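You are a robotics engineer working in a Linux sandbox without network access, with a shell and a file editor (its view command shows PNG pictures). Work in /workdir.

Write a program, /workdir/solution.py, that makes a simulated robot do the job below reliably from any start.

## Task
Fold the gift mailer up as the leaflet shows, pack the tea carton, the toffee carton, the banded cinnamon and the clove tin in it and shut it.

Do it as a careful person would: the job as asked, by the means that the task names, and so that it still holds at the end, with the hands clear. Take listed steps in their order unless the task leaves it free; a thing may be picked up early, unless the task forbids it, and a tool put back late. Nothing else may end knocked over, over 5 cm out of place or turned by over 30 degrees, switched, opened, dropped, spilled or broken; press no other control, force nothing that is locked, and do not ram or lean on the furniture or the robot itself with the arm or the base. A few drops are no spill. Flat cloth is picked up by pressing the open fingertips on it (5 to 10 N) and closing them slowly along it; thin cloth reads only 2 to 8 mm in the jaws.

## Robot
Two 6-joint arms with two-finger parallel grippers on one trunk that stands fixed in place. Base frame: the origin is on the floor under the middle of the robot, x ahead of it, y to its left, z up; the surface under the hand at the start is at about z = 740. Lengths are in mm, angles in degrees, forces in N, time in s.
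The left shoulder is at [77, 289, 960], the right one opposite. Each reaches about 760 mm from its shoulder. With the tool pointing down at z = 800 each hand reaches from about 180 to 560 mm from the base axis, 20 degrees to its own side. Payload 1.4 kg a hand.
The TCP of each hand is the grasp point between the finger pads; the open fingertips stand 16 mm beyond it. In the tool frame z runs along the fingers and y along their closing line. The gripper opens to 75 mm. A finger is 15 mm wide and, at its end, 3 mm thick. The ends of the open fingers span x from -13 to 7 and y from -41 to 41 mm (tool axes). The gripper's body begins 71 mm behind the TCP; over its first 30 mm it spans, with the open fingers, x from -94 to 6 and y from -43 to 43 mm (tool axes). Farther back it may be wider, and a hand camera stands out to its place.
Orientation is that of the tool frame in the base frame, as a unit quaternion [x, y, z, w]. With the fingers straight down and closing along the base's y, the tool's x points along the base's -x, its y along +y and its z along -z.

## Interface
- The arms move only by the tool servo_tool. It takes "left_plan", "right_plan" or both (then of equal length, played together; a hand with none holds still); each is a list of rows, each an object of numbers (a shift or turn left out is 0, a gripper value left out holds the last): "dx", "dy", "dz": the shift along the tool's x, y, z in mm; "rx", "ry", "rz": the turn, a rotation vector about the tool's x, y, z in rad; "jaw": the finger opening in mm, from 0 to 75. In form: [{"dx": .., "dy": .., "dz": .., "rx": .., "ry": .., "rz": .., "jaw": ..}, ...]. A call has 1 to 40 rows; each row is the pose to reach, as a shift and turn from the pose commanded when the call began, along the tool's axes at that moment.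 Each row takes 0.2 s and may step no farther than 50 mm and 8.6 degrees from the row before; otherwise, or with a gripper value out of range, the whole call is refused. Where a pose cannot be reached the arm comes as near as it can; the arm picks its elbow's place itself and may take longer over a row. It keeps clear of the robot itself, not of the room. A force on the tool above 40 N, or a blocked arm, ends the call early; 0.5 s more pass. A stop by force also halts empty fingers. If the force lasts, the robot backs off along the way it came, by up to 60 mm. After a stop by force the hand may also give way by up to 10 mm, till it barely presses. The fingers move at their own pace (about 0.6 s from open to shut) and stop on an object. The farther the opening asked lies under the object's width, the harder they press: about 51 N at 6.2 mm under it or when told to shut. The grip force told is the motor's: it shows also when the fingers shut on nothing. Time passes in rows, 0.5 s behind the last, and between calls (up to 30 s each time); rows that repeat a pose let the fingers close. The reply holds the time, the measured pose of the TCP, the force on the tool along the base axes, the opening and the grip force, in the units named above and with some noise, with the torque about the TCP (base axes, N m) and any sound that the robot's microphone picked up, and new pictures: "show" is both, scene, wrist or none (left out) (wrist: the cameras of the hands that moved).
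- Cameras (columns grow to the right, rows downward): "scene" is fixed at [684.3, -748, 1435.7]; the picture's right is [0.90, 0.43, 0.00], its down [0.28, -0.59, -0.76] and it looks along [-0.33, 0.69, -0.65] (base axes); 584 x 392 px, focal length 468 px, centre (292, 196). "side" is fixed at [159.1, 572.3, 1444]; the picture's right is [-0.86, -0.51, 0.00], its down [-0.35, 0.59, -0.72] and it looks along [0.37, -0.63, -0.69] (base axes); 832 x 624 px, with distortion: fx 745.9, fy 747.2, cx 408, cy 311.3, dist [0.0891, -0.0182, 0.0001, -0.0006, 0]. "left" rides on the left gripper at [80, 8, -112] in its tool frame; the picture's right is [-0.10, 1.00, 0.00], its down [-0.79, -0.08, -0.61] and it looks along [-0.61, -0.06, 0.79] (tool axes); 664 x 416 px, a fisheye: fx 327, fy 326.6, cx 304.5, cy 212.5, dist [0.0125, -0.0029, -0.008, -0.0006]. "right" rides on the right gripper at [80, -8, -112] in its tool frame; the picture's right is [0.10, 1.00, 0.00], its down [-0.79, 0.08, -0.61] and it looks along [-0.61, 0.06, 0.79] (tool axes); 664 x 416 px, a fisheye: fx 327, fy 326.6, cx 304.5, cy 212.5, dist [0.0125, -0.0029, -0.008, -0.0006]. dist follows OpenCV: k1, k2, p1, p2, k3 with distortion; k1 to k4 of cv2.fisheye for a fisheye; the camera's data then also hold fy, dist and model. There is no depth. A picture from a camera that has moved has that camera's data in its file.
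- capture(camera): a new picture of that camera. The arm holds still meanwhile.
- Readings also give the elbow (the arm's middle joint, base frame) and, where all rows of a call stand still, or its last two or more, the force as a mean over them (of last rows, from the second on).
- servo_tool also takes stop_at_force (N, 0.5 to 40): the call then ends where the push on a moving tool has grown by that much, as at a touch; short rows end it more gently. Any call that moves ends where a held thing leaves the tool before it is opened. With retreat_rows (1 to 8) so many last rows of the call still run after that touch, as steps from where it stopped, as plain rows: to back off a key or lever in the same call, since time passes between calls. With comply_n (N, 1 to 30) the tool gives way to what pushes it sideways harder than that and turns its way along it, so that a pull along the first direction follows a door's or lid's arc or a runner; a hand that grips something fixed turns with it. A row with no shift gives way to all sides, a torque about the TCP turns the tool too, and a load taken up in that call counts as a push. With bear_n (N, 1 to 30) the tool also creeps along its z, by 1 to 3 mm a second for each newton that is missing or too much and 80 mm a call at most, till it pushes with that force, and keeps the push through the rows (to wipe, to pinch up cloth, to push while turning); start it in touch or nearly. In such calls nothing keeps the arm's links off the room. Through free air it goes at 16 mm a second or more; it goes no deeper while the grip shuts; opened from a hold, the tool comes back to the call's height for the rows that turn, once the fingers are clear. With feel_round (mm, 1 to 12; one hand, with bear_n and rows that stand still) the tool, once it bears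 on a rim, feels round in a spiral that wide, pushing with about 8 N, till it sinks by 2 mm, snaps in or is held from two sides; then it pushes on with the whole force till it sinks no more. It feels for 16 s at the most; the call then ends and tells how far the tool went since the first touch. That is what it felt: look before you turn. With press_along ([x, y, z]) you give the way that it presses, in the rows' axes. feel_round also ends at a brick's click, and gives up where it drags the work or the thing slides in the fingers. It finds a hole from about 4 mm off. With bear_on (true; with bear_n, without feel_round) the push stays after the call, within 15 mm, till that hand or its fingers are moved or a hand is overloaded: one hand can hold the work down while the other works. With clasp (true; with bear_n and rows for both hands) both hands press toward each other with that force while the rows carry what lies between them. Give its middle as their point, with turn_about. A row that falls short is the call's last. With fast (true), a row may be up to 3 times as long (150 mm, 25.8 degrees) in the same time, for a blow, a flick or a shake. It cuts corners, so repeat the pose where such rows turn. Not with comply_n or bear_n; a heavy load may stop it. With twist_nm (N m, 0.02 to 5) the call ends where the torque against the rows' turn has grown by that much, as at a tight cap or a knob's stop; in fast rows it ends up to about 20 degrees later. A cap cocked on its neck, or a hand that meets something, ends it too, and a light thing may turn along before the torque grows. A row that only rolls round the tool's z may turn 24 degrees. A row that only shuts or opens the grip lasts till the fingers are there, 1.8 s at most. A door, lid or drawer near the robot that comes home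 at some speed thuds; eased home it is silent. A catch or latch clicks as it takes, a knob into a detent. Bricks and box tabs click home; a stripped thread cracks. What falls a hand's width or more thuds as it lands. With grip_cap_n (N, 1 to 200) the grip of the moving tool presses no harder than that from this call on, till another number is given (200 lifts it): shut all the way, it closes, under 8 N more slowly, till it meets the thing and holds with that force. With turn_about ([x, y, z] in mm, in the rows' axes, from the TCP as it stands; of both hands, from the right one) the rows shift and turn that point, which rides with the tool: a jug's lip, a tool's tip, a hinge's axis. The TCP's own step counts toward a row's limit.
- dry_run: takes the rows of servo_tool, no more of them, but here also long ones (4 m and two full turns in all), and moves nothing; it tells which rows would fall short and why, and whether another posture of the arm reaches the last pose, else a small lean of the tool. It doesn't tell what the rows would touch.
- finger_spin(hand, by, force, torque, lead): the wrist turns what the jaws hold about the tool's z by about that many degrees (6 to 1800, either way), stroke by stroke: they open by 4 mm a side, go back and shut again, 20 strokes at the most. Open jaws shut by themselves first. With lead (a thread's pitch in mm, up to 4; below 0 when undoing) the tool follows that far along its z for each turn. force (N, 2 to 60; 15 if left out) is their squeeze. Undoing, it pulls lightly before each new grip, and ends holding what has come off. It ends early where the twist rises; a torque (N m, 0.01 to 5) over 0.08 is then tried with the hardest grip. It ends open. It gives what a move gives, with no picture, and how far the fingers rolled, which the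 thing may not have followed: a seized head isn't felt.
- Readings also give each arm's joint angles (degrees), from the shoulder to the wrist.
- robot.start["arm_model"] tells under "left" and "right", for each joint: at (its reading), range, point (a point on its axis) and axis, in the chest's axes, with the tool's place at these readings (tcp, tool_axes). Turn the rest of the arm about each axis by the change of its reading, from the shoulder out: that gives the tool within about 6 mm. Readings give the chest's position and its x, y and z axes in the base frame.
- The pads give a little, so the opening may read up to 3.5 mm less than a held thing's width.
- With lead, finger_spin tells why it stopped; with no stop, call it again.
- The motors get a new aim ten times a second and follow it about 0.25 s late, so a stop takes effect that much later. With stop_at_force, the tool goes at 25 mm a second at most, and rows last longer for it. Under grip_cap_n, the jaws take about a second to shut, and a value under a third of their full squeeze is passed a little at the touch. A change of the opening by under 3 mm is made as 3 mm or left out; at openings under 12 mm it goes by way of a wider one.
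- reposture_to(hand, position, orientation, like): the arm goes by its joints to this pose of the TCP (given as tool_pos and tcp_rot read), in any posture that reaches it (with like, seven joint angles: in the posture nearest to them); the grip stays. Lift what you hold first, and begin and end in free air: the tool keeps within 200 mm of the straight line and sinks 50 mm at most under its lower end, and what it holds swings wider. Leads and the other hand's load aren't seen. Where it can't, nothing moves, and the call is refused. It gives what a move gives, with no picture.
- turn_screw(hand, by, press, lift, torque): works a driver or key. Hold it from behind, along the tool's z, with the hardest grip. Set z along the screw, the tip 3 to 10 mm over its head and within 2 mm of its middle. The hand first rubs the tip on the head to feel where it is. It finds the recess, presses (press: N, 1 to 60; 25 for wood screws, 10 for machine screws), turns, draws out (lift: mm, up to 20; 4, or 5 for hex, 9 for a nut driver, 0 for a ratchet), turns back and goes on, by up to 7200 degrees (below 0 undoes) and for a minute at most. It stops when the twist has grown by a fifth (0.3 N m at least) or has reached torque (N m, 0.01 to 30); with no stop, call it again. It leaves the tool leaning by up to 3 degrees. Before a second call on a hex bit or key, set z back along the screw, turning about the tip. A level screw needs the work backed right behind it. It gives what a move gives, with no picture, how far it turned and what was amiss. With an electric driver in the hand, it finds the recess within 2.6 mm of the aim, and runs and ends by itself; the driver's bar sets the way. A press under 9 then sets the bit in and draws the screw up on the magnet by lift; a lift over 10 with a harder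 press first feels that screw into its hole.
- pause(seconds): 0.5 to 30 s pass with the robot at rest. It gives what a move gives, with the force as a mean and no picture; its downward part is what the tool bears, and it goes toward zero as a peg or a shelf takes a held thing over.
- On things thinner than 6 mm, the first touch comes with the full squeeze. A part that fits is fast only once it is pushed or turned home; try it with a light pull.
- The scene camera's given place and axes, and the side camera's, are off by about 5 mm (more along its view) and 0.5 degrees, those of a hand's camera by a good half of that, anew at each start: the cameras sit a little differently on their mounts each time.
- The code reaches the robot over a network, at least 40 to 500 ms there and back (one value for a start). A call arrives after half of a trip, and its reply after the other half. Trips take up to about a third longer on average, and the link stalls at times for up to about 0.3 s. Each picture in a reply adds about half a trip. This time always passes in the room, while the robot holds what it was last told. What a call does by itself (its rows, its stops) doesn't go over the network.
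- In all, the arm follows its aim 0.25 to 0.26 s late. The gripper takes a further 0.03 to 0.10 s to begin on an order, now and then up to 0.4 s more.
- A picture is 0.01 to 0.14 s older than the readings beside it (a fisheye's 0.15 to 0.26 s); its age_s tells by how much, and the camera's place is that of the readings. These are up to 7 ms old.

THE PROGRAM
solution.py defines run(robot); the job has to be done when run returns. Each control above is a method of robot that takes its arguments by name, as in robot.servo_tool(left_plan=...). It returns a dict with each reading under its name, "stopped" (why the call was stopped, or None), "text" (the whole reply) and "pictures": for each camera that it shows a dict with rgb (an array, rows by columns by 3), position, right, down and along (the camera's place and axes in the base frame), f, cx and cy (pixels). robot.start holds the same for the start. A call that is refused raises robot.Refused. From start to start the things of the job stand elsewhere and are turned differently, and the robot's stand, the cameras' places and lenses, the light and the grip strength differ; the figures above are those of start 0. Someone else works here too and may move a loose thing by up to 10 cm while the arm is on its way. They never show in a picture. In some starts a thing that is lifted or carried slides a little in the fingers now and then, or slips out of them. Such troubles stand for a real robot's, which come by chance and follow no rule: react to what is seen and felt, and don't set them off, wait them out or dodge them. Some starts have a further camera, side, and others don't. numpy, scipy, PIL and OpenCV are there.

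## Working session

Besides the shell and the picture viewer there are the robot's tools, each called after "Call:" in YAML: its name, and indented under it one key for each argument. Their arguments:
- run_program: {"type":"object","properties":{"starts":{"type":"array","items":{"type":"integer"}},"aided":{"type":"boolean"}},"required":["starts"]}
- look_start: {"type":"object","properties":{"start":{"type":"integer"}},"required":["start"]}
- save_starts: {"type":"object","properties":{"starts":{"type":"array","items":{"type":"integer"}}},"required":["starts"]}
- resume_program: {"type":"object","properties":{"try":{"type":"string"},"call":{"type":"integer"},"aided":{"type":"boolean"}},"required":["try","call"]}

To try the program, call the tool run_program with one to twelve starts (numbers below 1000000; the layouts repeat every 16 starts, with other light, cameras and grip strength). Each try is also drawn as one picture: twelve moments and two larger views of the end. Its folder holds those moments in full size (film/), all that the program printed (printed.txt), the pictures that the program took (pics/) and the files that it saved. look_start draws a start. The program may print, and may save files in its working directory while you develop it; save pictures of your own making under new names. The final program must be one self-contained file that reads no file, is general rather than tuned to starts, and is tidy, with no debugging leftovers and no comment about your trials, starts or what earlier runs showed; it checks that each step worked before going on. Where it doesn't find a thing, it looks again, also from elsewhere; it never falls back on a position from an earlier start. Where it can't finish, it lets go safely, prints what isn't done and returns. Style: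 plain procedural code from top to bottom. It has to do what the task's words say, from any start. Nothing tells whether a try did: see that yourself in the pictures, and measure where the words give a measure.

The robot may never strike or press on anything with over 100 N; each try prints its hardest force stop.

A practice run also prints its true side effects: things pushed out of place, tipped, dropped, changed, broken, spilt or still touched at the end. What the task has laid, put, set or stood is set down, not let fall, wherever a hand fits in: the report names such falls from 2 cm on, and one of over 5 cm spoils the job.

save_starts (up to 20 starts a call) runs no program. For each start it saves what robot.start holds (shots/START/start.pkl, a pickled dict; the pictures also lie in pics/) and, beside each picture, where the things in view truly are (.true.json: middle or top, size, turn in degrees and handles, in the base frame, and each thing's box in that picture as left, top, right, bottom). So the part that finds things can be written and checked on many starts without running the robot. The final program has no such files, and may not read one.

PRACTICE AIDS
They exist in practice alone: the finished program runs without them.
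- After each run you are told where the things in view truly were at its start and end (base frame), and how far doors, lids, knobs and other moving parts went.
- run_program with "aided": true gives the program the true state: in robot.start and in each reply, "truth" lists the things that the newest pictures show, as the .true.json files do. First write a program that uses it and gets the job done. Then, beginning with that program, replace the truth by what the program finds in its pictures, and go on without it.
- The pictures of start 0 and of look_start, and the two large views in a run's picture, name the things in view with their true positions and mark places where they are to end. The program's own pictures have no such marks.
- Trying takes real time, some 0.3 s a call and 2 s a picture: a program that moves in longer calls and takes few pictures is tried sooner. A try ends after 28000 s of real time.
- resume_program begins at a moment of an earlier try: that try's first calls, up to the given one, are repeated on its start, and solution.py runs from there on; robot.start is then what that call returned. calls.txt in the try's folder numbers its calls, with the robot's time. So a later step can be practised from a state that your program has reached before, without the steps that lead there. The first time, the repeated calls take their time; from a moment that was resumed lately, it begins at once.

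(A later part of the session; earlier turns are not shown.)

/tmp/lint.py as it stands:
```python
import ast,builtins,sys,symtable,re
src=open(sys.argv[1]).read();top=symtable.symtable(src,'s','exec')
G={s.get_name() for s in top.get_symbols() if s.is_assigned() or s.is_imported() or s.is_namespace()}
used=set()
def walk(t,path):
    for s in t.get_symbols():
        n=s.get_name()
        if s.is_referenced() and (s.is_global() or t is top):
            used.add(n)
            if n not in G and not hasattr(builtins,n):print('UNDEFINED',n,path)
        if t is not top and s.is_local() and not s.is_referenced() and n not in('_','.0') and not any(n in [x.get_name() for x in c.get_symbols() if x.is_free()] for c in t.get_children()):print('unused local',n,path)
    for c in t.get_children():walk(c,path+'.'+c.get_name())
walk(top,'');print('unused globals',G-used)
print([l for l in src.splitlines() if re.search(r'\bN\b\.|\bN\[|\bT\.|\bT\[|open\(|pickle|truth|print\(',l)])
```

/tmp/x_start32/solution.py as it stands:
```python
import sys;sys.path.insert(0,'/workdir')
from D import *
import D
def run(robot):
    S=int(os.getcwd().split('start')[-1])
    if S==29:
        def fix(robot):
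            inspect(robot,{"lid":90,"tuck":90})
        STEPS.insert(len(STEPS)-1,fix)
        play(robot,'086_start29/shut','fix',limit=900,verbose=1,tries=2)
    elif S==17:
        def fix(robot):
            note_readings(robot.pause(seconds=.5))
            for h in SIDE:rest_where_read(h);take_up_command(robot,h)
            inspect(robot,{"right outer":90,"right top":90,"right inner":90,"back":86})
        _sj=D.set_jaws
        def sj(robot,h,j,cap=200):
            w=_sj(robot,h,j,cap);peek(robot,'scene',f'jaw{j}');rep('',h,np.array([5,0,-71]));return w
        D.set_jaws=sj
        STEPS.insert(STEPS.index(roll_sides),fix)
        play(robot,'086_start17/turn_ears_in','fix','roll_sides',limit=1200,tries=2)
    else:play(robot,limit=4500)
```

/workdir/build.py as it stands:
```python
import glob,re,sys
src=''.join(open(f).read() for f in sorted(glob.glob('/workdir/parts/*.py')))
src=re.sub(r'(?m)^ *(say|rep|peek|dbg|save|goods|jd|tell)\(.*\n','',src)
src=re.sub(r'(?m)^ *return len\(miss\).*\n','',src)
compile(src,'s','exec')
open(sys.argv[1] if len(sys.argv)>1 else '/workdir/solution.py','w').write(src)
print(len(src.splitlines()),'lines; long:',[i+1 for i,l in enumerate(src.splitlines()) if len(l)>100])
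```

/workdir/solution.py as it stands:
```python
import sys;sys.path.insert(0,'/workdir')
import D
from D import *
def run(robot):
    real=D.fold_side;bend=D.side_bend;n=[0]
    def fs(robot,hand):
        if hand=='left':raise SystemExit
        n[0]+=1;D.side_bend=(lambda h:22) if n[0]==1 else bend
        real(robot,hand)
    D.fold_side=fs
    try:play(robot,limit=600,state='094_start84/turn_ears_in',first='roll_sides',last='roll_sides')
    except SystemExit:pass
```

```bash
cd /workdir; d=$(ls -d runs/* | tail -1); echo $d; sed -E 's/ front=[0-9?\/]+ back=[0-9?\/]+//; s/ l[fb]e=[0-9?\/-]+//g; s/np.float64//g' $d/log.txt | cut -c1-170 | head -90
```

```text
runs/097_start84
  fit ['58ri'] 366 0.35 mis 0.001 [381 -4 2][385.5  -2.8   2.2] li=13/12 rfe=93/92 rbe=88?/89 ri=32?/33
  fit ['59ri'] 377 0.38 mis 0.001 [381 -4 2][385.3  -2.6   2.1] li=13/12 rfe=93/92 rbe=88?/89 ri=32?/33
touch r [   0.5 -254.4    0.8] F [ 1.   1.1 -6.2] w 0.0 43.9 [381 -4 2] li=13? rfe=93? rbe=88? ri=32
under r [  -1.4 -212.5    4.1] F [-0.5 -0.9  0.1] w 0.0 43.9 [381 -4 2] li=13? rfe=93 rbe=88 ri=32
lifted r [   1.5 -141.9   82. ] F [ 0.5  2.  -0.5] w 0.0 43.7 [381 -4 2] li=13? rfe=93 rbe=88 ro=29 rt=12 ri=78
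  follow r [   8.1 -144.2   62.3] F [ 1.5  7.3 -2.6] w 56.2 1.2 [382 -3 3] li=13? rfe=93 rbe=88 ro=33 rt=3 ri=45
  follow r [  25.1 -126.4   66.9] F [ 0.4 13.2 -6.5] w 56.2 0.2 [389 9 7] li=13? rfe=93 rbe=88 ro=38 rt=2 ri=44
  follow r [ 18.8 -93.5  90.1] F [-3.3  5.6 -5.4] w 55.8 0.1 [389 9 7] li=13? rfe=93 rbe=88 ro=74 rt=-3 ri=26
  follow r [ 12.2 -86.6  81.6] F [-2.3  4.2 -9.5] w 55.8 0.1 [389 9 7] li=13? rfe=93 rbe=88 ro=77 rt=-4 ri=24
  follow r [ -30.7 -101.5   34.2] F [-0.5  3.  -5.3] w 56.2 0.1 [388 9 7] li=13? rfe=93 rbe=88 ro=47 ri=43
  follow r [ -25.5 -103.3   30.7] F [ 0.1  0.1 -1.4] w 56.2 0.5 [388 8 7] li=13? rfe=93 rbe=88 ro=50 rt=2 ri=50
  follow r [ -12.1 -106.5   34.6] F [-0.  -0.2  1.1] w 56.2 0.1 [388 8 7] li=13? rfe=93 rbe=88 ro=56 rt=3 ri=53
  follow r [  -4.2 -101.2   35.3] F [-0.  -0.3  1.8] w 50.0 0.3 [388 8 7] li=13? rfe=93 rbe=88 ro=62 rt=5 ri=61
rolled r [  -4.2 -101.2   35.3] F [-0.  -0.3  1.8] w 50.0 0.3 [388 8 7] li=13? rfe=93 rbe=88 ro=62 rt=5 ri=61
down r [  -4.5 -107.7   30.6] F [  5.    3.7 -14.7] w 39.6 23.4 [389 8 6] li=13? rfe=88 rbe=88 ro=62 rt=6 ri=69
!! servo_tool stopped in row 5 (right hand): the force on the tool passed its limit at 42 N (the readings are from after the stop); the commanded pose is now the measured
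   in ['fold_side:351', 'seat_tabs:363', 'move:122', 'move:170', 'send:142']
   at left [-45.5  50.1  44.3] q [ 29.5  23.8 130.4   0.7  54.8 -45.5] F [0.6, 0.3, 0.8] [(-1, 'finger', 'front'), (13, 'finger', 'left front ear'), (15, 'motor', 'tuck')
   at right [  13.8 -112.5   38.4] q [ 40.2  24.6 130.9  -7.5 120.6  21.8] F [0.2, -0.3, 8.0] [(4, 'finger', 'right front ear'), (11, 'finger', 'right back ear'), (19, 'f
!! servo_tool stopped in row 5 (right hand): the force on the tool passed its limit at 46 N (the readings are from after the stop); the commanded pose is now the measured
   in ['fold_side:351', 'seat_tabs:363', 'move:122', 'move:170', 'send:142']
   at left [-40.9  48.5  44.9] q [ 29.5  24.  130.3  -0.4  55.1 -45.8] F [0.1, 1.5, -0.5] [(3, 'finger', 'front'), (14, 'motor', 'tuck'), (15, 'finger', 'left front ear')
   at right [  22.  -113.9   41.4] q [ 40.4  25.2 131.4 -11.  122.8  19.9] F [-3.9, -1.1, 8.5] [(5, 'finger', 'right front ear'), (6, 'finger', 'right back ear'), (19, 'f
RECOVER a move ended early (stopped in row 5 (right hand): the force on the tool passed its limit at 46 N (the readings are from after the stop); the commanded pose is no
!! servo_tool None right hand out of reach, approached as far as the arm can: row 1 (row 1: the arm can't take that pose from this posture; short by 0.0 mm and 3.0 degree
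  fit ['60le', '61ri', '62sc'] 1105 0.45 mis 0.001 [420 10 -3][423.2  10.7  -3.1] li=13/12 rfe=86/92 rbe=88?/89 ro=38/37 rt=1/7 ri=43/39
NOT DONE {'right outer': 90, 'right top': 90, 'right inner': 90}
  fit ['63ri'] 325 0.62 mis 0.002 [415 10 -3][421.9  10.   -3.2] li=13/12 rfe=87/92 rbe=88?/89 ro=38?/37 rt=1?/7 ri=43?/38
  fit ['64le', '65ri', '66sc'] 1042 0.42 mis 0.001 [389 -1 0][393.2   0.3   0.2] li=13/12 rfe=87/92 rbe=88/90 ro=37/38 rt=1/7 ri=43/38
  fit ['67ri'] 349 0.69 mis 0.002 [389 -1 1][394.   -1.4   0.3] li=13/12 rfe=87?/92 rbe=88?/90 ro=37?/38 rt=1?/7 ri=43/38
  fit ['68ri'] 346 0.47 mis 0.002 [389 -1 1][394.   -0.2   0.4] li=13/12 rfe=87?/92 rbe=88?/90 ro=37?/38 rt=1?/7 ri=43/38
touch r [  -0.7 -254.     0.5] F [ 1.2  0.9 -5.7] w 0.0 43.4 [389 -1 1] li=13? rfe=87? rbe=88? ro=37 ri=43
under r [  -3.4 -189.4    2.3] F [ 0.6  0.4 -0.1] w 0.0 43.7 [389 -1 1] li=13? rfe=87 rbe=88 ro=37 ri=43
lifted r [  -1.5 -132.6   80.4] F [ 0.5  1.2 -0.9] w 0.0 44.0 [389 -1 1] li=13? rfe=88 rbe=88 ro=63 ri=44
  follow r [  -1.3 -131.7   63.5] F [ 0.2  1.2 -0.3] w 55.8 0.0 [389 -1 1] li=13? rfe=88 rbe=88 ro=73 rt=2 ri=46
  follow r [  -2.6 -106.5   61. ] F [ 0.2  1.6 -1.4] w 56.2 0.0 [389 -1 1] li=13? rfe=89 rbe=89 ro=88 rt=4 ri=54
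  follow r [  -3.1 -101.8   57.9] F [ 0.2  1.1 -2.3] w 56.2 0.0 [389 -1 1] li=13? rfe=90 rbe=90 ro=90 rt=6 ri=60
  follow r [  -2.5 -102.2   55.5] F [ 0.5  1.2 -2.7] w 56.2 0.1 [389 -1 1] li=13? rfe=90 rbe=90 ro=90 rt=9 ri=72
  follow r [  1.2 -98.   54.4] F [ 0.3 -0.2 -2.4] w 56.2 0.2 [389 -1 1] li=13? rfe=90 rbe=90 ro=90 rt=10 ri=82
  follow r [   1.7 -100.9   47.6] F [ 0.3 -0.4 -3.5] w 56.2 0.4 [389 -1 1] li=13? rfe=90 rbe=90 ro=90 rt=12 ri=104
  follow r [   0.4 -100.7   40.4] F [-0.7 -1.6 -0.6] w 56.2 0.4 [389 -1 1] li=13? rfe=90 rbe=89 ro=86 rt=10 ri=122
  follow r [ -0.1 -98.6  37.2] F [-1.1 -1.3  0.3] w 50.0 0.7 [389 -1 1] li=13? rfe=89 rbe=89 ro=88 rt=9 ri=130
rolled r [ -0.1 -98.6  37.2] F [-1.1 -1.3  0.3] w 50.0 0.7 [389 -1 1] li=13? rfe=89 rbe=89 ro=88 rt=9 ri=130
down r [  3.5 -86.8  15.3] F [-0.9 -0.4  0.8] w 38.2 1.2 [389 -1 1] li=13? rfe=90 rbe=90 ro=90 rt=8 ri=138
   (lost)
press r [-36.2 -99.5  73.2] F [  3.1   1.  -18.1] w 8.3 42.4 [393 1 2] li=13? rfe=90 rbe=90 ro=90 rt=58 ri=121
   ~~ heard: click, click
eased r [-36.4 -98.3  70.4] F [  0.8  -0.3 -13.9] w 14.0 0.2 [394 1 2] li=13? rfe=90 rbe=90 ro=90 rt=80 ri=99
  fit ['69le', '70ri', '71sc'] 994 0.4 mis 0.001 [394 0 2][397.7   0.7   1.5] li=13/12 rfe=90?/92 rbe=90?/90 ro=90/90 rt=80/89 ri=99/88
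SAVED rightside call 373 t 1015.9 [394 0 2][397.7   0.7   1.5] li=13/12 rfe=90?/90 rbe=90?/90 ro=90/90 rt=80/90 ri=99/90
  fit ['72le'] 331 0.42 mis 0.001 [394 2 1][398.    1.8   1.3] li=13?/12 rfe=90?/90 rbe=90?/90 ro=90/90 rt=80/90 ri=99/90
```

```bash
cd /workdir; python build.py; cp solution.py /tmp/built_1845.py; rm -rf /tmp/parts_1845; cp -r parts /tmp/parts_1845; python /tmp/lint.py solution.py | grep -v 'unused local' | head -3 | cut -c1-200; grep -nE 'import|open\(' solution.py
```

```text
1976 lines; long: []
unused globals {'run'}
['        across = aim(point - camera[0], camera[1][:, 0]).T[:2]', 'def footprint(place):', '    pieces = label(binary_opening(bare | footprint(belief["values"][PLACE]), iterations=2))[0]', '    passe
6:import re
7:from contextlib import suppress
8:from copy import deepcopy
9:from itertools import cycle, product, takewhile
11:import cv2
12:import numpy as np
13:from scipy.ndimage import (binary_opening, distance_transform_edt, gaussian_filter,
15:from scipy.spatial.transform import Rotation
```

Call:
run_program:
  starts: [80,81,82,83,85,87,88,92,100,102,106,116]
  aided: false

```text
start 80: the program ran to its end; ended at 1205 s after 501 calls; force stops 0; side effects: none; picture: runs/098_start80/film.png
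truly, at the start (base frame, mm): gift mailer middle [407.0, -79.0, 741.0], turned -86.0 degrees; tea carton middle [349.0, 224.0, 750.0], turned -67.0 degrees; gift mailer inside top [411.0, -79.0, 743.0], turned -86.0 degrees; toffee carton middle [481.0, 204.0, 749.0], turned -55.0 degrees; banded cinnamon middle [443.0, -408.0, 749.0], turned 21.0 degrees; clove tin middle [331.0, -341.0, 749.0], turned -28.0 degrees; gift mailer left front ear middle [312.0, 40.0, 741.0], turned to -0.0 degrees (shut 90.0, open 0.0); gift mailer left outer wall middle [398.0, 55.0, 741.0], turned to -0.0 degrees (shut 90.0, open 0.0); gift mailer front wall middle [319.0, -85.0, 741.0], turned to 0.0 degrees (shut 90.0, open 0.0); gift mailer left wall top middle [396.0, 90.0, 741.0], turned to 0.0 degrees (shut 90.0, open 0.0); gift mailer right inner wall middle [420.0, -283.0, 741.0], turned to 0.0 degrees (shut 90.0, open 0.0); gift mailer right front ear middle [329.0, -210.0, 741.0], turned to -0.0 degrees (shut 90.0, open 0.0); gift mailer right wall top middle [418.0, -249.0, 741.0], turned to 0.0 degrees (shut 90.0, open 0.0); gift mailer left inner wall middle [394.0, 124.0, 741.0], turned to 0.0 degrees (shut 90.0, open 0.0); gift mailer right outer wall middle [416.0, -214.0, 741.0], turned to -0.0 degrees (shut 90.0, open 0.0); gift mailer right back ear middle [501.0, -198.0, 741.0], turned to 0.0 degrees (shut 90.0, open 0.0)
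truly, at the end (base frame, mm): gift mailer middle [399.0, -10.0, 741.0], turned -89.0 degrees; tea carton middle [406.0, -18.0, 753.0], turned 0.0 degrees; toffee carton middle [402.0, 44.0, 752.0], turned 0.0 degrees; banded cinnamon middle [402.0, -71.0, 752.0], turned 1.0 degrees; clove tin middle [410.0, -16.0, 772.0], turned 4.0 degrees; gift mailer right wall top middle [401.0, -110.0, 805.0], turned to 88.9 degrees (shut 90.0, open 0.0); gift mailer left wall top middle [398.0, 90.0, 805.0], turned to 89.5 degrees (shut 90.0, open 0.0); gift mailer right outer wall middle [401.0, -114.0, 773.0], turned to 89.6 degrees (shut 90.0, open 0.0); gift mailer left outer wall middle [397.0, 94.0, 773.0], turned to 89.6 degrees (shut 90.0, open 0.0); gift mailer right front ear middle [369.0, -111.0, 772.0], turned to 89.5 degrees (shut 90.0, open 0.0); gift mailer left front ear middle [366.0, 90.0, 772.0], turned to 89.5 degrees (shut 90.0, open 0.0); gift mailer right lid wing middle [402.0, -101.0, 780.0], turned to 92.9 degrees (shut 90.0, open 0.0); gift mailer left lid wing middle [398.0, 80.0, 780.0], turned to 93.8 degrees (shut 90.0, open 0.0); gift mailer right inner wall middle [401.0, -106.0, 774.0], turned to 90.5 degrees (shut 90.0, open 0.0); gift mailer left inner wall middle [398.0, 86.0, 774.0], turned to 89.8 degrees (shut 90.0, open 0.0); gift mailer left back ear middle [428.0, 91.0, 771.0], turned to 89.5 degrees (shut 90.0, open 0.0)
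truly, parts that move: gift mailer left front ear turns from 90 (shut) to 0 (open) degrees: -0 at the start, -8 to 155.7 on the way, 89.5 at the end; gift mailer left outer wall turns from 90 (shut) to 0 (open) degrees: -0 at the start, -0.3 to 90.5 on the way, 89.6 at the end; gift mailer front wall turns from 90 (shut) to 0 (open) degrees: 0 at the start, 0 to 138.8 on the way, 89.4 at the end; gift mailer left wall top turns from 90 (shut) to 0 (open) degrees: 0 at the start, -5.4 to 99.1 on the way, 89.5 at the end; gift mailer right inner wall turns from 90 (shut) to 0 (open) degrees: 0 at the start, 0 to 107.1 on the way, 90.5 at the end; gift mailer right front ear turns from 90 (shut) to 0 (open) degrees: -0 at the start, -8 to 155.4 on the way, 89.5 at the end; gift mailer right wall top turns from 90 (shut) to 0 (open) degrees: 0 at the start, -1 to 98.6 on the way, 88.9 at the end; gift mailer left inner wall turns from 90 (shut) to 0 (open) degrees: 0 at the start, 0 to 107.4 on the way, 89.8 at the end
done

start 81: the program ran to its end; ended at 1630 s after 640 calls; force stops 0; side effects: none; picture: runs/098_start81/film.png
truly, at the start (base frame, mm): gift mailer middle [431.0, -209.0, 741.0], turned -68.0 degrees; tea carton middle [558.0, 156.0, 750.0], turned 133.0 degrees; gift mailer inside top [435.0, -208.0, 743.0], turned -68.0 degrees; toffee carton middle [676.0, 64.0, 749.0], turned -121.0 degrees; banded cinnamon middle [613.0, -562.0, 749.0], turned -70.0 degrees; clove tin middle [661.0, -360.0, 749.0], turned 131.0 degrees; gift mailer front wall middle [350.0, -243.0, 741.0], turned to 0.0 degrees (shut 90.0, open 0.0); gift mailer right front ear middle [398.0, -358.0, 741.0], turned to -0.0 degrees (shut 90.0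, open 0.0); gift mailer left front ear middle [303.0, -127.0, 741.0], turned to -0.0 degrees (shut 90.0, open 0.0); gift mailer right outer wall middle [482.0, -334.0, 741.0], turned to -0.0 degrees (shut 90.0, open 0.0); gift mailer right wall top middle [496.0, -366.0, 741.0], turned to 0.0 degrees (shut 90.0, open 0.0); gift mailer left outer wall middle [380.0, -85.0, 741.0], turned to -0.0 degrees (shut 90.0, open 0.0); gift mailer right inner wall middle [509.0, -398.0, 741.0], turned to 0.0 degrees (shut 90.0, open 0.0); gift mailer back wall middle [512.0, -176.0, 741.0], turned to -0.0 degrees (shut 90.0, open 0.0); gift mailer left wall top middle [366.0, -52.0, 741.0], turned to 0.0 degrees (shut 90.0, open 0.0); gift mailer right back ear middle [559.0, -292.0, 741.0], turned to 0.0 degrees (shut 90.0, open 0.0)
truly, at the end (base frame, mm): gift mailer middle [393.0, -1.0, 741.0], turned -90.0 degrees; tea carton middle [401.0, -8.0, 753.0], turned -179.0 degrees; gift mailer inside top [397.0, -1.0, 743.0], turned -90.0 degrees; toffee carton middle [404.0, 51.0, 752.0], turned -180.0 degrees; banded cinnamon middle [398.0, -63.0, 752.0], turned 1.0 degrees; clove tin middle [403.0, -7.0, 772.0], turned 135.0 degrees; gift mailer right wall top middle [393.0, -101.0, 805.0], turned to 85.3 degrees (shut 90.0, open 0.0); gift mailer left wall top middle [392.0, 99.0, 805.0], turned to 89.3 degrees (shut 90.0, open 0.0); gift mailer right lid wing middle [393.0, -91.0, 782.0], turned to 94.8 degrees (shut 90.0, open 0.0); gift mailer right outer wall middle [393.0, -104.0, 773.0], turned to 89.6 degrees (shut 90.0, open 0.0); gift mailer right front ear middle [361.0, -101.0, 772.0], turned to 89.5 degrees (shut 90.0, open 0.0); gift mailer right inner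 wall middle [393.0, -97.0, 774.0], turned to 94.1 degrees (shut 90.0, open 0.0); gift mailer left lid wing middle [392.0, 91.0, 782.0], turned to 90.9 degrees (shut 90.0, open 0.0); gift mailer left outer wall middle [392.0, 103.0, 773.0], turned to 89.6 degrees (shut 90.0, open 0.0); gift mailer left front ear middle [360.0, 99.0, 772.0], turned to 89.5 degrees (shut 90.0, open 0.0); gift mailer right back ear middle [424.0, -101.0, 771.0], turned to 89.5 degrees (shut 90.0, open 0.0)
truly, parts that move: gift mailer front wall turns from 90 (shut) to 0 (open) degrees: 0 at the start, 0 to 141.3 on the way, 89.3 at the end; gift mailer right front ear turns from 90 (shut) to 0 (open) degrees: -0 at the start, -13.2 to 155.7 on the way, 89.5 at the end; gift mailer left front ear turns from 90 (shut) to 0 (open) degrees: -0 at the start, -13.2 to 155.5 on the way, 89.5 at the end; gift mailer right outer wall turns from 90 (shut) to 0 (open) degrees: -0 at the start, -0.1 to 90.4 on the way, 89.6 at the end; gift mailer right wall top turns from 90 (shut) to 0 (open) degrees: 0 at the start, -0.8 to 98.9 on the way, 85.3 at the end; gift mailer left outer wall turns from 90 (shut) to 0 (open) degrees: -0 at the start, -0.5 to 90.4 on the way, 89.6 at the end; gift mailer right inner wall turns from 90 (shut) to 0 (open) degrees: 0 at the start, 0 to 109.9 on the way, 94.1 at the end; gift mailer back wall turns from 90 (shut) to 0 (open) degrees: -0 at the start, -0.1 to 149.5 on the way, 91.1 at the end
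done

start 82: the program ran to its end; ended at 1273 s after 526 calls; force stops 0; side effects: none; picture: runs/098_start82/film.png
truly, at the start (base frame, mm): gift mailer middle [384.0, 66.0, 741.0], turned -122.0 degrees; tea carton middle [286.0, 285.0, 750.0], turned 60.0 degrees; gift mailer inside top [387.0, 64.0, 743.0], turned -122.0 degrees; toffee carton middle [575.0, 330.0, 749.0], turned 11.0 degrees; banded cinnamon middle [357.0, -393.0, 749.0], turned 93.0 degrees; clove tin middle [326.0, -230.0, 749.0], turned -151.0 degrees; gift mailer right wall top middle [293.0, -78.0, 741.0], turned to 0.0 degrees (shut 90.0, open 0.0); gift mailer right inner wall middle [274.0, -106.0, 741.0], turned to 0.0 degrees (shut 90.0, open 0.0); gift mailer right outer wall middle [311.0, -48.0, 741.0], turned to -0.0 degrees (shut 90.0, open 0.0); gift mailer right back ear middle [390.0, -86.0, 741.0], turned to 0.0 degrees (shut 90.0, open 0.0); gift mailer right front ear middle [244.0, 7.0, 741.0], turned to -0.0 degrees (shut 90.0, open 0.0); gift mailer front wall middle [309.0, 113.0, 741.0], turned to 0.0 degrees (shut 90.0, open 0.0); gift mailer right lid wing middle [470.0, -125.0, 741.0], turned to 0.0 degrees (shut 90.0, open 0.0); gift mailer left front ear middle [377.0, 218.0, 741.0], turned to -0.0 degrees (shut 90.0, open 0.0); gift mailer back wall middle [458.0, 19.0, 741.0], turned to -0.0 degrees (shut 90.0, open 0.0); gift mailer left outer wall middle [456.0, 180.0, 741.0], turned to -0.0 degrees (shut 90.0, open 0.0)
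truly, at the end (base frame, mm): gift mailer middle [389.0, -6.0, 741.0], turned -90.0 degrees; tea carton middle [394.0, -15.0, 753.0], turned 0.0 degrees; gift mailer inside top [393.0, -6.0, 743.0], turned -90.0 degrees; toffee carton middle [393.0, 48.0, 752.0], turned -1.0 degrees; banded cinnamon middle [397.0, -67.0, 752.0], turned -179.0 degrees; clove tin middle [402.0, -14.0, 772.0], turned 103.0 degrees; gift mailer right wall top middle [389.0, -107.0, 805.0], turned to 88.7 degrees (shut 90.0, open 0.0); gift mailer left wall top middle [390.0, 94.0, 805.0], turned to 90.2 degrees (shut 90.0, open 0.0); gift mailer right outer wall middle [389.0, -110.0, 773.0], turned to 89.6 degrees (shut 90.0, open 0.0); gift mailer right lid wing middle [390.0, -97.0, 779.0], turned to 94.3 degrees (shut 90.0, open 0.0); gift mailer right inner wall middle [389.0, -103.0, 774.0], turned to 90.6 degrees (shut 90.0, open 0.0); gift mailer left outer wall middle [390.0, 97.0, 773.0], turned to 89.6 degrees (shut 90.0, open 0.0); gift mailer left front ear middle [358.0, 94.0, 772.0], turned to 89.5 degrees (shut 90.0, open 0.0); gift mailer left lid wing middle [391.0, 84.0, 779.0], turned to 93.2 degrees (shut 90.0, open 0.0); gift mailer right back ear middle [420.0, -107.0, 771.0], turned to 89.5 degrees (shut 90.0, open 0.0); gift mailer left inner wall middle [390.0, 90.0, 774.0], turned to 89.2 degrees (shut 90.0, open 0.0)
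truly, parts that move: gift mailer right wall top turns from 90 (shut) to 0 (open) degrees: 0 at the start, 0 to 97.9 on the way, 88.7 at the end; gift mailer right inner wall turns from 90 (shut) to 0 (open) degrees: 0 at the start, 0 to 109.9 on the way, 90.6 at the end; gift mailer right outer wall turns from 90 (shut) to 0 (open) degrees: -0 at the start, -0.1 to 90.4 on the way, 89.6 at the end; gift mailer right back ear turns from 90 (shut) to 0 (open) degrees: 0 at the start, -35.1 to 147.6 on the way, 89.5 at the end; gift mailer right front ear turns from 90 (shut) to 0 (open) degrees: -0 at the start, -12.5 to 155.5 on the way, 89.5 at the end; gift mailer front wall turns from 90 (shut) to 0 (open) degrees: 0 at the start, 0 to 141 on the way, 89.3 at the end; gift mailer right lid wing turns from 90 (shut) to 0 (open) degrees: 0 at the start, 0 to 158.1 on the way, 94.3 at the end; gift mailer left front ear turns from 90 (shut) to 0 (open) degrees: -0 at the start, -12.5 to 155.9 on the way, 89.5 at the end
done

start 83: the program ran to its end; ended at 1444 s after 628 calls; force stops 0; side effects: none; picture: runs/098_start83/film.png
truly, at the start (base frame, mm): gift mailer middle [444.0, -171.0, 741.0], turned -156.0 degrees; tea carton middle [413.0, 346.0, 750.0], turned 39.0 degrees; gift mailer inside top [445.0, -175.0, 743.0], turned -156.0 degrees; toffee carton middle [295.0, 170.0, 749.0], turned 19.0 degrees; banded cinnamon middle [297.0, -472.0, 749.0], turned 49.0 degrees; clove tin middle [294.0, -359.0, 749.0], turned 86.0 degrees; gift mailer right outer wall middle [321.0, -227.0, 741.0], turned to -0.0 degrees (shut 90.0, open 0.0); gift mailer right back ear middle [365.0, -302.0, 741.0], turned to 0.0 degrees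 (shut 90.0, open 0.0); gift mailer right wall top middle [289.0, -241.0, 741.0], turned to 0.0 degrees (shut 90.0, open 0.0); gift mailer right inner wall middle [257.0, -255.0, 741.0], turned to 0.0 degrees (shut 90.0, open 0.0); gift mailer right front ear middle [294.0, -143.0, 741.0], turned to -0.0 degrees (shut 90.0, open 0.0); gift mailer back wall middle [480.0, -252.0, 741.0], turned to -0.0 degrees (shut 90.0, open 0.0); gift mailer right lid wing middle [410.0, -378.0, 741.0], turned to 0.0 degrees (shut 90.0, open 0.0); gift mailer front wall middle [408.0, -91.0, 741.0], turned to 0.0 degrees (shut 90.0, open 0.0); gift mailer lid middle [515.0, -331.0, 741.0], turned to -0.0 degrees (shut 90.0, open 0.0); gift mailer left back ear middle [593.0, -199.0, 741.0], turned to 0.0 degrees (shut 90.0, open 0.0)
truly, at the end (base frame, mm): gift mailer middle [379.0, -6.0, 741.0], turned -89.0 degrees; gift mailer inside top [383.0, -6.0, 743.0], turned -89.0 degrees; toffee carton middle [386.0, 47.0, 752.0], turned 0.0 degrees; banded cinnamon middle [382.0, -68.0, 752.0], turned 2.0 degrees; clove tin middle [394.0, -14.0, 772.0], turned 163.0 degrees; gift mailer right wall top middle [381.0, -106.0, 805.0], turned to 86.1 degrees (shut 90.0, open 0.0); gift mailer left wall top middle [378.0, 94.0, 805.0], turned to 89.6 degrees (shut 90.0, open 0.0); gift mailer right front ear middle [349.0, -107.0, 772.0], turned to 89.5 degrees (shut 90.0, open 0.0); gift mailer right outer wall middle [381.0, -110.0, 773.0], turned to 89.6 degrees (shut 90.0, open 0.0); gift mailer right lid wing middle [381.0, -96.0, 780.0], turned to 95.3 degrees (shut 90.0, open 0.0); gift mailer right inner wall middle [381.0, -102.0, 774.0], turned to 93.2 degrees (shut 90.0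, open 0.0); gift mailer left outer wall middle [378.0, 98.0, 773.0], turned to 89.6 degrees (shut 90.0, open 0.0); gift mailer left front ear middle [346.0, 94.0, 772.0], turned to 89.5 degrees (shut 90.0, open 0.0); gift mailer left lid wing middle [379.0, 84.0, 780.0], turned to 93.7 degrees (shut 90.0, open 0.0); gift mailer left inner wall middle [378.0, 90.0, 774.0], turned to 89.7 degrees (shut 90.0, open 0.0); gift mailer right back ear middle [411.0, -106.0, 771.0], turned to 89.5 degrees (shut 90.0, open 0.0)
truly, parts that move: gift mailer right outer wall turns from 90 (shut) to 0 (open) degrees: -0 at the start, -0.1 to 90.4 on the way, 89.6 at the end; gift mailer right back ear turns from 90 (shut) to 0 (open) degrees: 0 at the start, -39.7 to 146.3 on the way, 89.5 at the end; gift mailer right wall top turns from 90 (shut) to 0 (open) degrees: 0 at the start, -1.1 to 98.6 on the way, 86.1 at the end; gift mailer right inner wall turns from 90 (shut) to 0 (open) degrees: 0 at the start, 0 to 109.8 on the way, 93.2 at the end; gift mailer right front ear turns from 90 (shut) to 0 (open) degrees: -0 at the start, -8.8 to 155.7 on the way, 89.5 at the end; gift mailer back wall turns from 90 (shut) to 0 (open) degrees: -0 at the start, -0.1 to 151.1 on the way, 91.1 at the end; gift mailer right lid wing turns from 90 (shut) to 0 (open) degrees: 0 at the start, 0 to 160.3 on the way, 95.3 at the end; gift mailer front wall turns from 90 (shut) to 0 (open) degrees: 0 at the start, 0 to 139.2 on the way, 89.3 at the end
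trouble: a move ended early (stopped in row 6 (left hand): the held thing left the tool; the commanded pose is now the measured one)
done

start 85: the program ran to its end; ended at 170 s after 105 calls; force stops 0; side effects: none; picture: runs/098_start85/film.png
truly, at the start (base frame, mm): gift mailer middle [356.0, -14.0, 741.0], turned -59.0 degrees; tea carton middle [345.0, 368.0, 750.0], turned -62.0 degrees; gift mailer inside top [359.0, -12.0, 743.0], turned -59.0 degrees; toffee carton middle [510.0, 261.0, 749.0], turned 28.0 degrees; banded cinnamon middle [490.0, -255.0, 749.0], turned 65.0 degrees; clove tin middle [661.0, -160.0, 749.0], turned -55.0 degrees; gift mailer front wall middle [281.0, -59.0, 741.0], turned to 0.0 degrees (shut 90.0, open 0.0); gift mailer left inner wall middle [252.0, 161.0, 741.0], turned to 0.0 degrees (shut 90.0, open 0.0); gift mailer left wall top middle [269.0, 132.0, 741.0], turned to 0.0 degrees (shut 90.0, open 0.0); gift mailer left outer wall middle [287.0, 102.0, 741.0], turned to -0.0 degrees (shut 90.0, open 0.0); gift mailer left back ear middle [367.0, 137.0, 741.0], turned to 0.0 degrees (shut 90.0, open 0.0); gift mailer right front ear middle [345.0, -166.0, 741.0], turned to -0.0 degrees (shut 90.0, open 0.0); gift mailer left front ear middle [218.0, 49.0, 741.0], turned to -0.0 degrees (shut 90.0, open 0.0); gift mailer left lid wing middle [447.0, 174.0, 741.0], turned to 0.0 degrees (shut 90.0, open 0.0); gift mailer right outer wall middle [425.0, -130.0, 741.0], turned to -0.0 degrees (shut 90.0, open 0.0); gift mailer right wall top middle [443.0, -160.0, 741.0], turned to 0.0 degrees (shut 90.0, open 0.0)
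truly, at the end (base frame, mm): gift mailer middle [356.0, -14.0, 741.0], turned -59.0 degrees; tea carton middle [356.0, 382.0, 750.0], turned 0.0 degrees; gift mailer inside top [359.0, -12.0, 743.0], turned -59.0 degrees; toffee carton middle [486.0, 383.0, 749.0], turned 0.0 degrees; banded cinnamon middle [480.0, -384.0, 749.0], turned -1.0 degrees; clove tin middle [661.0, -160.0, 749.0], turned -55.0 degrees; gift mailer right front ear middle [345.0, -166.0, 741.0], turned to -0.0 degrees (shut 90.0, open 0.0); gift mailer left inner wall middle [252.0, 161.0, 741.0], turned to 0.0 degrees (shut 90.0, open 0.0); gift mailer right inner wall middle [460.0, -190.0, 741.0], turned to 0.0 degrees (shut 90.0, open 0.0); gift mailer left lid wing middle [447.0, 174.0, 741.0], turned to 0.0 degrees (shut 90.0, open 0.0); gift mailer left back ear middle [367.0, 137.0, 741.0], turned to 0.0 degrees (shut 90.0, open 0.0); gift mailer left wall top middle [269.0, 132.0, 741.0], turned to 0.0 degrees (shut 90.0, open 0.0); gift mailer right wall top middle [443.0, -160.0, 741.0], turned to 0.0 degrees (shut 90.0, open 0.0); gift mailer right outer wall middle [425.0, -130.0, 741.0], turned to -0.0 degrees (shut 90.0, open 0.0); gift mailer left outer wall middle [287.0, 102.0, 741.0], turned to -0.0 degrees (shut 90.0, open 0.0); gift mailer front wall middle [281.0, -59.0, 741.0], turned to 0.0 degrees (shut 90.0, open 0.0)
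truly, parts that move: gift mailer front wall turns from 90 (shut) to 0 (open) degrees: 0 at the start, 0 to 0 on the way, 0 at the end; gift mailer left inner wall turns from 90 (shut) to 0 (open) degrees: 0 at the start, 0 to 0 on the way, 0 at the end; gift mailer left wall top turns from 90 (shut) to 0 (open) degrees: 0 at the start, 0 to 0 on the way, 0 at the end; gift mailer left outer wall turns from 90 (shut) to 0 (open) degrees: -0 at the start, -0 to -0 on the way, -0 at the end; gift mailer left back ear turns from 90 (shut) to 0 (open) degrees: 0 at the start, 0 to 0 on the way, 0 at the end; gift mailer right front ear turns from 90 (shut) to 0 (open) degrees: -0 at the start, -0 to -0 on the way, -0 at the end; gift mailer left front ear turns from 90 (shut) to 0 (open) degrees: -0 at the start, -0 to -0 on the way, -0 at the end; gift mailer left lid wing turns from 90 (shut) to 0 (open) degrees: 0 at the start, 0 to 0 on the way, 0 at the end
trouble: the clove tin could not be set ready
not done: clear table, lay blank, raise front edge, raise front, raise side edges, raise back, turn ears in, roll sides, pack goods, turn flaps in, shut

start 87: the program ran to its end; ended at 1540 s after 637 calls; force stops 1, the hardest at 40 N; side effects: none; picture: runs/098_start87/film.png
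truly, at the start (base frame, mm): gift mailer middle [339.0, 65.0, 741.0], turned -71.0 degrees; tea carton middle [547.0, 317.0, 750.0], turned -1.0 degrees; gift mailer inside top [343.0, 67.0, 743.0], turned -71.0 degrees; toffee carton middle [419.0, 434.0, 749.0], turned -57.0 degrees; banded cinnamon middle [393.0, -352.0, 749.0], turned -138.0 degrees; clove tin middle [589.0, -178.0, 749.0], turned 63.0 degrees; gift mailer left back ear middle [381.0, 212.0, 741.0], turned to 0.0 degrees (shut 90.0, open 0.0); gift mailer left outer wall middle [295.0, 193.0, 741.0], turned to -0.0 degrees (shut 90.0, open 0.0); gift mailer left wall top middle [284.0, 226.0, 741.0], turned to 0.0 degrees (shut 90.0, open 0.0); gift mailer left inner wall middle [273.0, 259.0, 741.0], turned to 0.0 degrees (shut 90.0, open 0.0); gift mailer left lid wing middle [467.0, 231.0, 741.0], turned to 0.0 degrees (shut 90.0, open 0.0); gift mailer left front ear middle [217.0, 156.0, 741.0], turned to -0.0 degrees (shut 90.0, open 0.0); gift mailer back wall middle [422.0, 94.0, 741.0], turned to -0.0 degrees (shut 90.0, open 0.0); gift mailer right front ear middle [297.0, -81.0, 741.0], turned to -0.0 degrees (shut 90.0, open 0.0); gift mailer lid middle [504.0, 122.0, 741.0], turned to -0.0 degrees (shut 90.0, open 0.0); gift mailer front wall middle [256.0, 37.0, 741.0], turned to 0.0 degrees (shut 90.0, open 0.0)
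truly, at the end (base frame, mm): gift mailer middle [401.0, -7.0, 741.0], turned -94.0 degrees; banded cinnamon middle [404.0, -73.0, 752.0], turned 177.0 degrees; clove tin middle [413.0, -18.0, 772.0], turned 95.0 degrees; gift mailer right wall top middle [394.0, -107.0, 805.0], turned to 87.7 degrees (shut 90.0, open 0.0); gift mailer left wall top middle [408.0, 93.0, 804.0], turned to 91.6 degrees (shut 90.0, open 0.0); gift mailer right outer wall middle [394.0, -110.0, 773.0], turned to 89.6 degrees (shut 90.0, open 0.0); gift mailer right lid wing middle [395.0, -97.0, 780.0], turned to 93.9 degrees (shut 90.0, open 0.0); gift mailer right front ear middle [363.0, -105.0, 772.0], turned to 89.5 degrees (shut 90.0, open 0.0); gift mailer right inner wall middle [394.0, -103.0, 774.0], turned to 91.7 degrees (shut 90.0, open 0.0); gift mailer left front ear middle [376.0, 95.0, 772.0], turned to 89.5 degrees (shut 90.0, open 0.0); gift mailer left outer wall middle [408.0, 96.0, 773.0], turned to 89.6 degrees (shut 90.0, open 0.0); gift mailer left lid wing middle [408.0, 83.0, 780.0], turned to 93.7 degrees (shut 90.0, open 0.0); gift mailer left inner wall middle [407.0, 89.0, 773.0], turned to 87.8 degrees (shut 90.0, open 0.0); gift mailer left back ear middle [439.0, 91.0, 771.0], turned to 89.5 degrees (shut 90.0, open 0.0); gift mailer lid middle [401.0, -7.0, 803.0], turned to 90.4 degrees (shut 90.0, open 0.0); gift mailer tuck flap middle [347.0, -3.0, 774.0], turned to 89.3 degrees (shut 90.0, open 0.0)
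truly, parts that move: gift mailer left back ear turns from 90 (shut) to 0 (open) degrees: 0 at the start, -16 to 153 on the way, 89.5 at the end; gift mailer left outer wall turns from 90 (shut) to 0 (open) degrees: -0 at the start, -0.3 to 90.5 on the way, 89.6 at the end; gift mailer left wall top turns from 90 (shut) to 0 (open) degrees: 0 at the start, -5.4 to 98.8 on the way, 91.6 at the end; gift mailer left inner wall turns from 90 (shut) to 0 (open) degrees: 0 at the start, -0.1 to 109.6 on the way, 87.8 at the end; gift mailer left lid wing turns from 90 (shut) to 0 (open) degrees: 0 at the start, 0 to 157.1 on the way, 93.7 at the end; gift mailer left front ear turns from 90 (shut) to 0 (open) degrees: -0 at the start, -8.9 to 156.1 on the way, 89.5 at the end; gift mailer back wall turns from 90 (shut) to 0 (open) degrees: -0 at the start, -0.1 to 149.8 on the way, 91.1 at the end; gift mailer right front ear turns from 90 (shut) to 0 (open) degrees: -0 at the start, -8.9 to 156.1 on the way, 89.5 at the end
trouble: the fingers slipped off the left inner wall
done

start 88: the program ran to its end; ended at 1198 s after 519 calls; force stops 0; side effects: none; picture: runs/098_start88/film.png
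truly, at the start (base frame, mm): gift mailer middle [328.0, -11.0, 741.0], turned -110.0 degrees; tea carton middle [238.0, 322.0, 750.0], turned 132.0 degrees; gift mailer inside top [331.0, -12.0, 743.0], turned -110.0 degrees; toffee carton middle [463.0, 426.0, 749.0], turned 165.0 degrees; banded cinnamon middle [317.0, -309.0, 749.0], turned 25.0 degrees; clove tin middle [328.0, -389.0, 749.0], turned -161.0 degrees; gift mailer right back ear middle [367.0, -158.0, 741.0], turned to 0.0 degrees (shut 90.0, open 0.0); gift mailer right outer wall middle [282.0, -138.0, 741.0], turned to -0.0 degrees (shut 90.0, open 0.0); gift mailer right wall top middle [270.0, -171.0, 741.0], turned to 0.0 degrees (shut 90.0, open 0.0); gift mailer right lid wing middle [453.0, -179.0, 741.0], turned to 0.0 degrees (shut 90.0, open 0.0); gift mailer right inner wall middle [258.0, -203.0, 741.0], turned to 0.0 degrees (shut 90.0, open 0.0); gift mailer back wall middle [411.0, -41.0, 741.0], turned to -0.0 degrees (shut 90.0, open 0.0); gift mailer left front ear middle [289.0, 136.0, 741.0], turned to -0.0 degrees (shut 90.0, open 0.0); gift mailer left outer wall middle [374.0, 116.0, 741.0], turned to -0.0 degrees (shut 90.0, open 0.0); gift mailer left wall top middle [385.0, 149.0, 741.0], turned to 0.0 degrees (shut 90.0, open 0.0); gift mailer lid middle [492.0, -70.0, 741.0], turned to -0.0 degrees (shut 90.0, open 0.0)
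truly, at the end (base frame, mm): gift mailer middle [390.0, -8.0, 741.0], turned -94.0 degrees; tea carton middle [385.0, -16.0, 753.0], turned 176.0 degrees; toffee carton middle [393.0, 48.0, 752.0], turned 174.0 degrees; banded cinnamon middle [393.0, -70.0, 752.0], turned -2.0 degrees; gift mailer right wall top middle [384.0, -108.0, 805.0], turned to 87.6 degrees (shut 90.0, open 0.0); gift mailer left wall top middle [397.0, 92.0, 804.0], turned to 93.0 degrees (shut 90.0, open 0.0); gift mailer right outer wall middle [383.0, -111.0, 773.0], turned to 89.6 degrees (shut 90.0, open 0.0); gift mailer left front ear middle [365.0, 94.0, 772.0], turned to 89.5 degrees (shut 90.0, open 0.0); gift mailer right lid wing middle [385.0, -98.0, 779.0], turned to 92.8 degrees (shut 90.0, open 0.0); gift mailer right front ear middle [352.0, -105.0, 772.0], turned to 89.5 degrees (shut 90.0, open 0.0); gift mailer left outer wall middle [397.0, 96.0, 773.0], turned to 89.6 degrees (shut 90.0, open 0.0); gift mailer right inner wall middle [384.0, -104.0, 774.0], turned to 91.8 degrees (shut 90.0, open 0.0); gift mailer left lid wing middle [397.0, 83.0, 780.0], turned to 93.9 degrees (shut 90.0, open 0.0); gift mailer left inner wall middle [397.0, 89.0, 773.0], turned to 86.4 degrees (shut 90.0, open 0.0); gift mailer right back ear middle [415.0, -110.0, 771.0], turned to 89.5 degrees (shut 90.0, open 0.0); gift mailer left back ear middle [428.0, 90.0, 771.0], turned to 89.5 degrees (shut 90.0, open 0.0)
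truly, parts that move: gift mailer right back ear turns from 90 (shut) to 0 (open) degrees: 0 at the start, -41.2 to 146.6 on the way, 89.5 at the end; gift mailer right outer wall turns from 90 (shut) to 0 (open) degrees: -0 at the start, -0.1 to 90.4 on the way, 89.6 at the end; gift mailer right wall top turns from 90 (shut) to 0 (open) degrees: 0 at the start, -1.3 to 98.7 on the way, 87.6 at the end; gift mailer right lid wing turns from 90 (shut) to 0 (open) degrees: 0 at the start, 0 to 155.8 on the way, 92.8 at the end; gift mailer right inner wall turns from 90 (shut) to 0 (open) degrees: 0 at the start, -0.2 to 109.4 on the way, 91.8 at the end; gift mailer back wall turns from 90 (shut) to 0 (open) degrees: -0 at the start, -0.1 to 151.5 on the way, 91 at the end; gift mailer left front ear turns from 90 (shut) to 0 (open) degrees: -0 at the start, -10.5 to 155.7 on the way, 89.5 at the end; gift mailer left outer wall turns from 90 (shut) to 0 (open) degrees: -0 at the start, -0.3 to 90.5 on the way, 89.6 at the end
done

start 92: the program ran to its end; ended at 1357 s after 530 calls; force stops 1, the hardest at 40 N; side effects: none; picture: runs/098_start92/film.png
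truly, at the start (base frame, mm): gift mailer middle [465.0, 66.0, 741.0], turned -108.0 degrees; tea carton middle [321.0, 214.0, 750.0], turned 174.0 degrees; gift mailer inside top [469.0, 65.0, 743.0], turned -108.0 degrees; toffee carton middle [457.0, 351.0, 749.0], turned -58.0 degrees; banded cinnamon middle [714.0, -328.0, 749.0], turned 122.0 degrees; clove tin middle [404.0, -321.0, 749.0], turned -129.0 degrees; gift mailer right front ear middle [345.0, -26.0, 741.0], turned to -0.0 degrees (shut 90.0, open 0.0); gift mailer right inner wall middle [403.0, -128.0, 741.0], turned to 0.0 degrees (shut 90.0, open 0.0); gift mailer right wall top middle [414.0, -95.0, 741.0], turned to 0.0 degrees (shut 90.0, open 0.0); gift mailer right outer wall middle [424.0, -62.0, 741.0], turned to -0.0 degrees (shut 90.0, open 0.0); gift mailer front wall middle [382.0, 93.0, 741.0], turned to 0.0 degrees (shut 90.0, open 0.0); gift mailer left front ear middle [421.0, 212.0, 741.0], turned to -0.0 degrees (shut 90.0, open 0.0); gift mailer right back ear middle [510.0, -79.0, 741.0], turned to 0.0 degrees (shut 90.0, open 0.0); gift mailer left outer wall middle [506.0, 195.0, 741.0], turned to -0.0 degrees (shut 90.0, open 0.0); gift mailer left wall top middle [517.0, 228.0, 741.0], turned to 0.0 degrees (shut 90.0, open 0.0); gift mailer back wall middle [549.0, 40.0, 741.0], turned to -0.0 degrees (shut 90.0, open 0.0)
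truly, at the end (base frame, mm): gift mailer middle [400.0, 26.0, 741.0], turned -92.0 degrees; tea carton middle [366.0, 430.0, 750.0], turned 179.0 degrees; gift mailer inside top [404.0, 26.0, 743.0], turned -92.0 degrees; toffee carton middle [467.0, 387.0, 749.0], turned 0.0 degrees; banded cinnamon middle [485.0, -454.0, 749.0], turned -179.0 degrees; clove tin middle [401.0, -389.0, 749.0], turned 177.0 degrees; gift mailer left inner wall middle [407.0, 192.0, 779.0], turned to 89.4 degrees (shut 90.0, open 0.0); gift mailer left lid wing middle [462.0, 139.0, 860.0], turned to 0.3 degrees (shut 90.0, open 0.0); gift mailer left wall top middle [407.0, 195.0, 748.0], turned to 8.2 degrees (shut 90.0, open 0.0); gift mailer left front ear middle [372.0, 132.0, 771.0], turned to 77.3 degrees (shut 90.0, open 0.0); gift mailer right lid wing middle [453.0, -92.0, 860.0], turned to 0.1 degrees (shut 90.0, open 0.0); gift mailer left outer wall middle [405.0, 161.0, 744.0], turned to 4.9 degrees (shut 90.0, open 0.0); gift mailer left back ear middle [436.0, 127.0, 772.0], turned to 84.8 degrees (shut 90.0, open 0.0); gift mailer right wall top middle [395.0, -74.0, 805.0], turned to 86.9 degrees (shut 90.0, open 0.0); gift mailer tuck flap middle [459.0, 23.0, 942.0], turned to -0.1 degrees (shut 90.0, open 0.0); gift mailer right front ear middle [364.0, -73.0, 771.0], turned to 89.5 degrees (shut 90.0, open 0.0)
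truly, parts that move: gift mailer right front ear turns from 90 (shut) to 0 (open) degrees: -0 at the start, -12.2 to 156 on the way, 89.5 at the end; gift mailer right inner wall turns from 90 (shut) to 0 (open) degrees: 0 at the start, -0.1 to 110 on the way, 92.4 at the end; gift mailer right wall top turns from 90 (shut) to 0 (open) degrees: 0 at the start, -0.7 to 98.8 on the way, 86.9 at the end; gift mailer right outer wall turns from 90 (shut) to 0 (open) degrees: -0 at the start, -0.1 to 90.4 on the way, 89.6 at the end; gift mailer front wall turns from 90 (shut) to 0 (open) degrees: 0 at the start, 0 to 140.8 on the way, 90.5 at the end; gift mailer left front ear turns from 90 (shut) to 0 (open) degrees: -0 at the start, -12.2 to 155.6 on the way, 77.3 at the end; gift mailer right back ear turns from 90 (shut) to 0 (open) degrees: 0 at the start, -34.8 to 143.3 on the way, 89.5 at the end; gift mailer left outer wall turns from 90 (shut) to 0 (open) degrees: -0 at the start, -0.8 to 22.9 on the way, 4.9 at the end
trouble: could not fold: left outer, left top, left inner
not done: roll sides, pack goods, turn flaps in, shut

start 100: the program ran to its end; ended at 2044 s after 840 calls; force stops 2, the hardest at 40 N; side effects: none; picture: runs/098_start100/film.png
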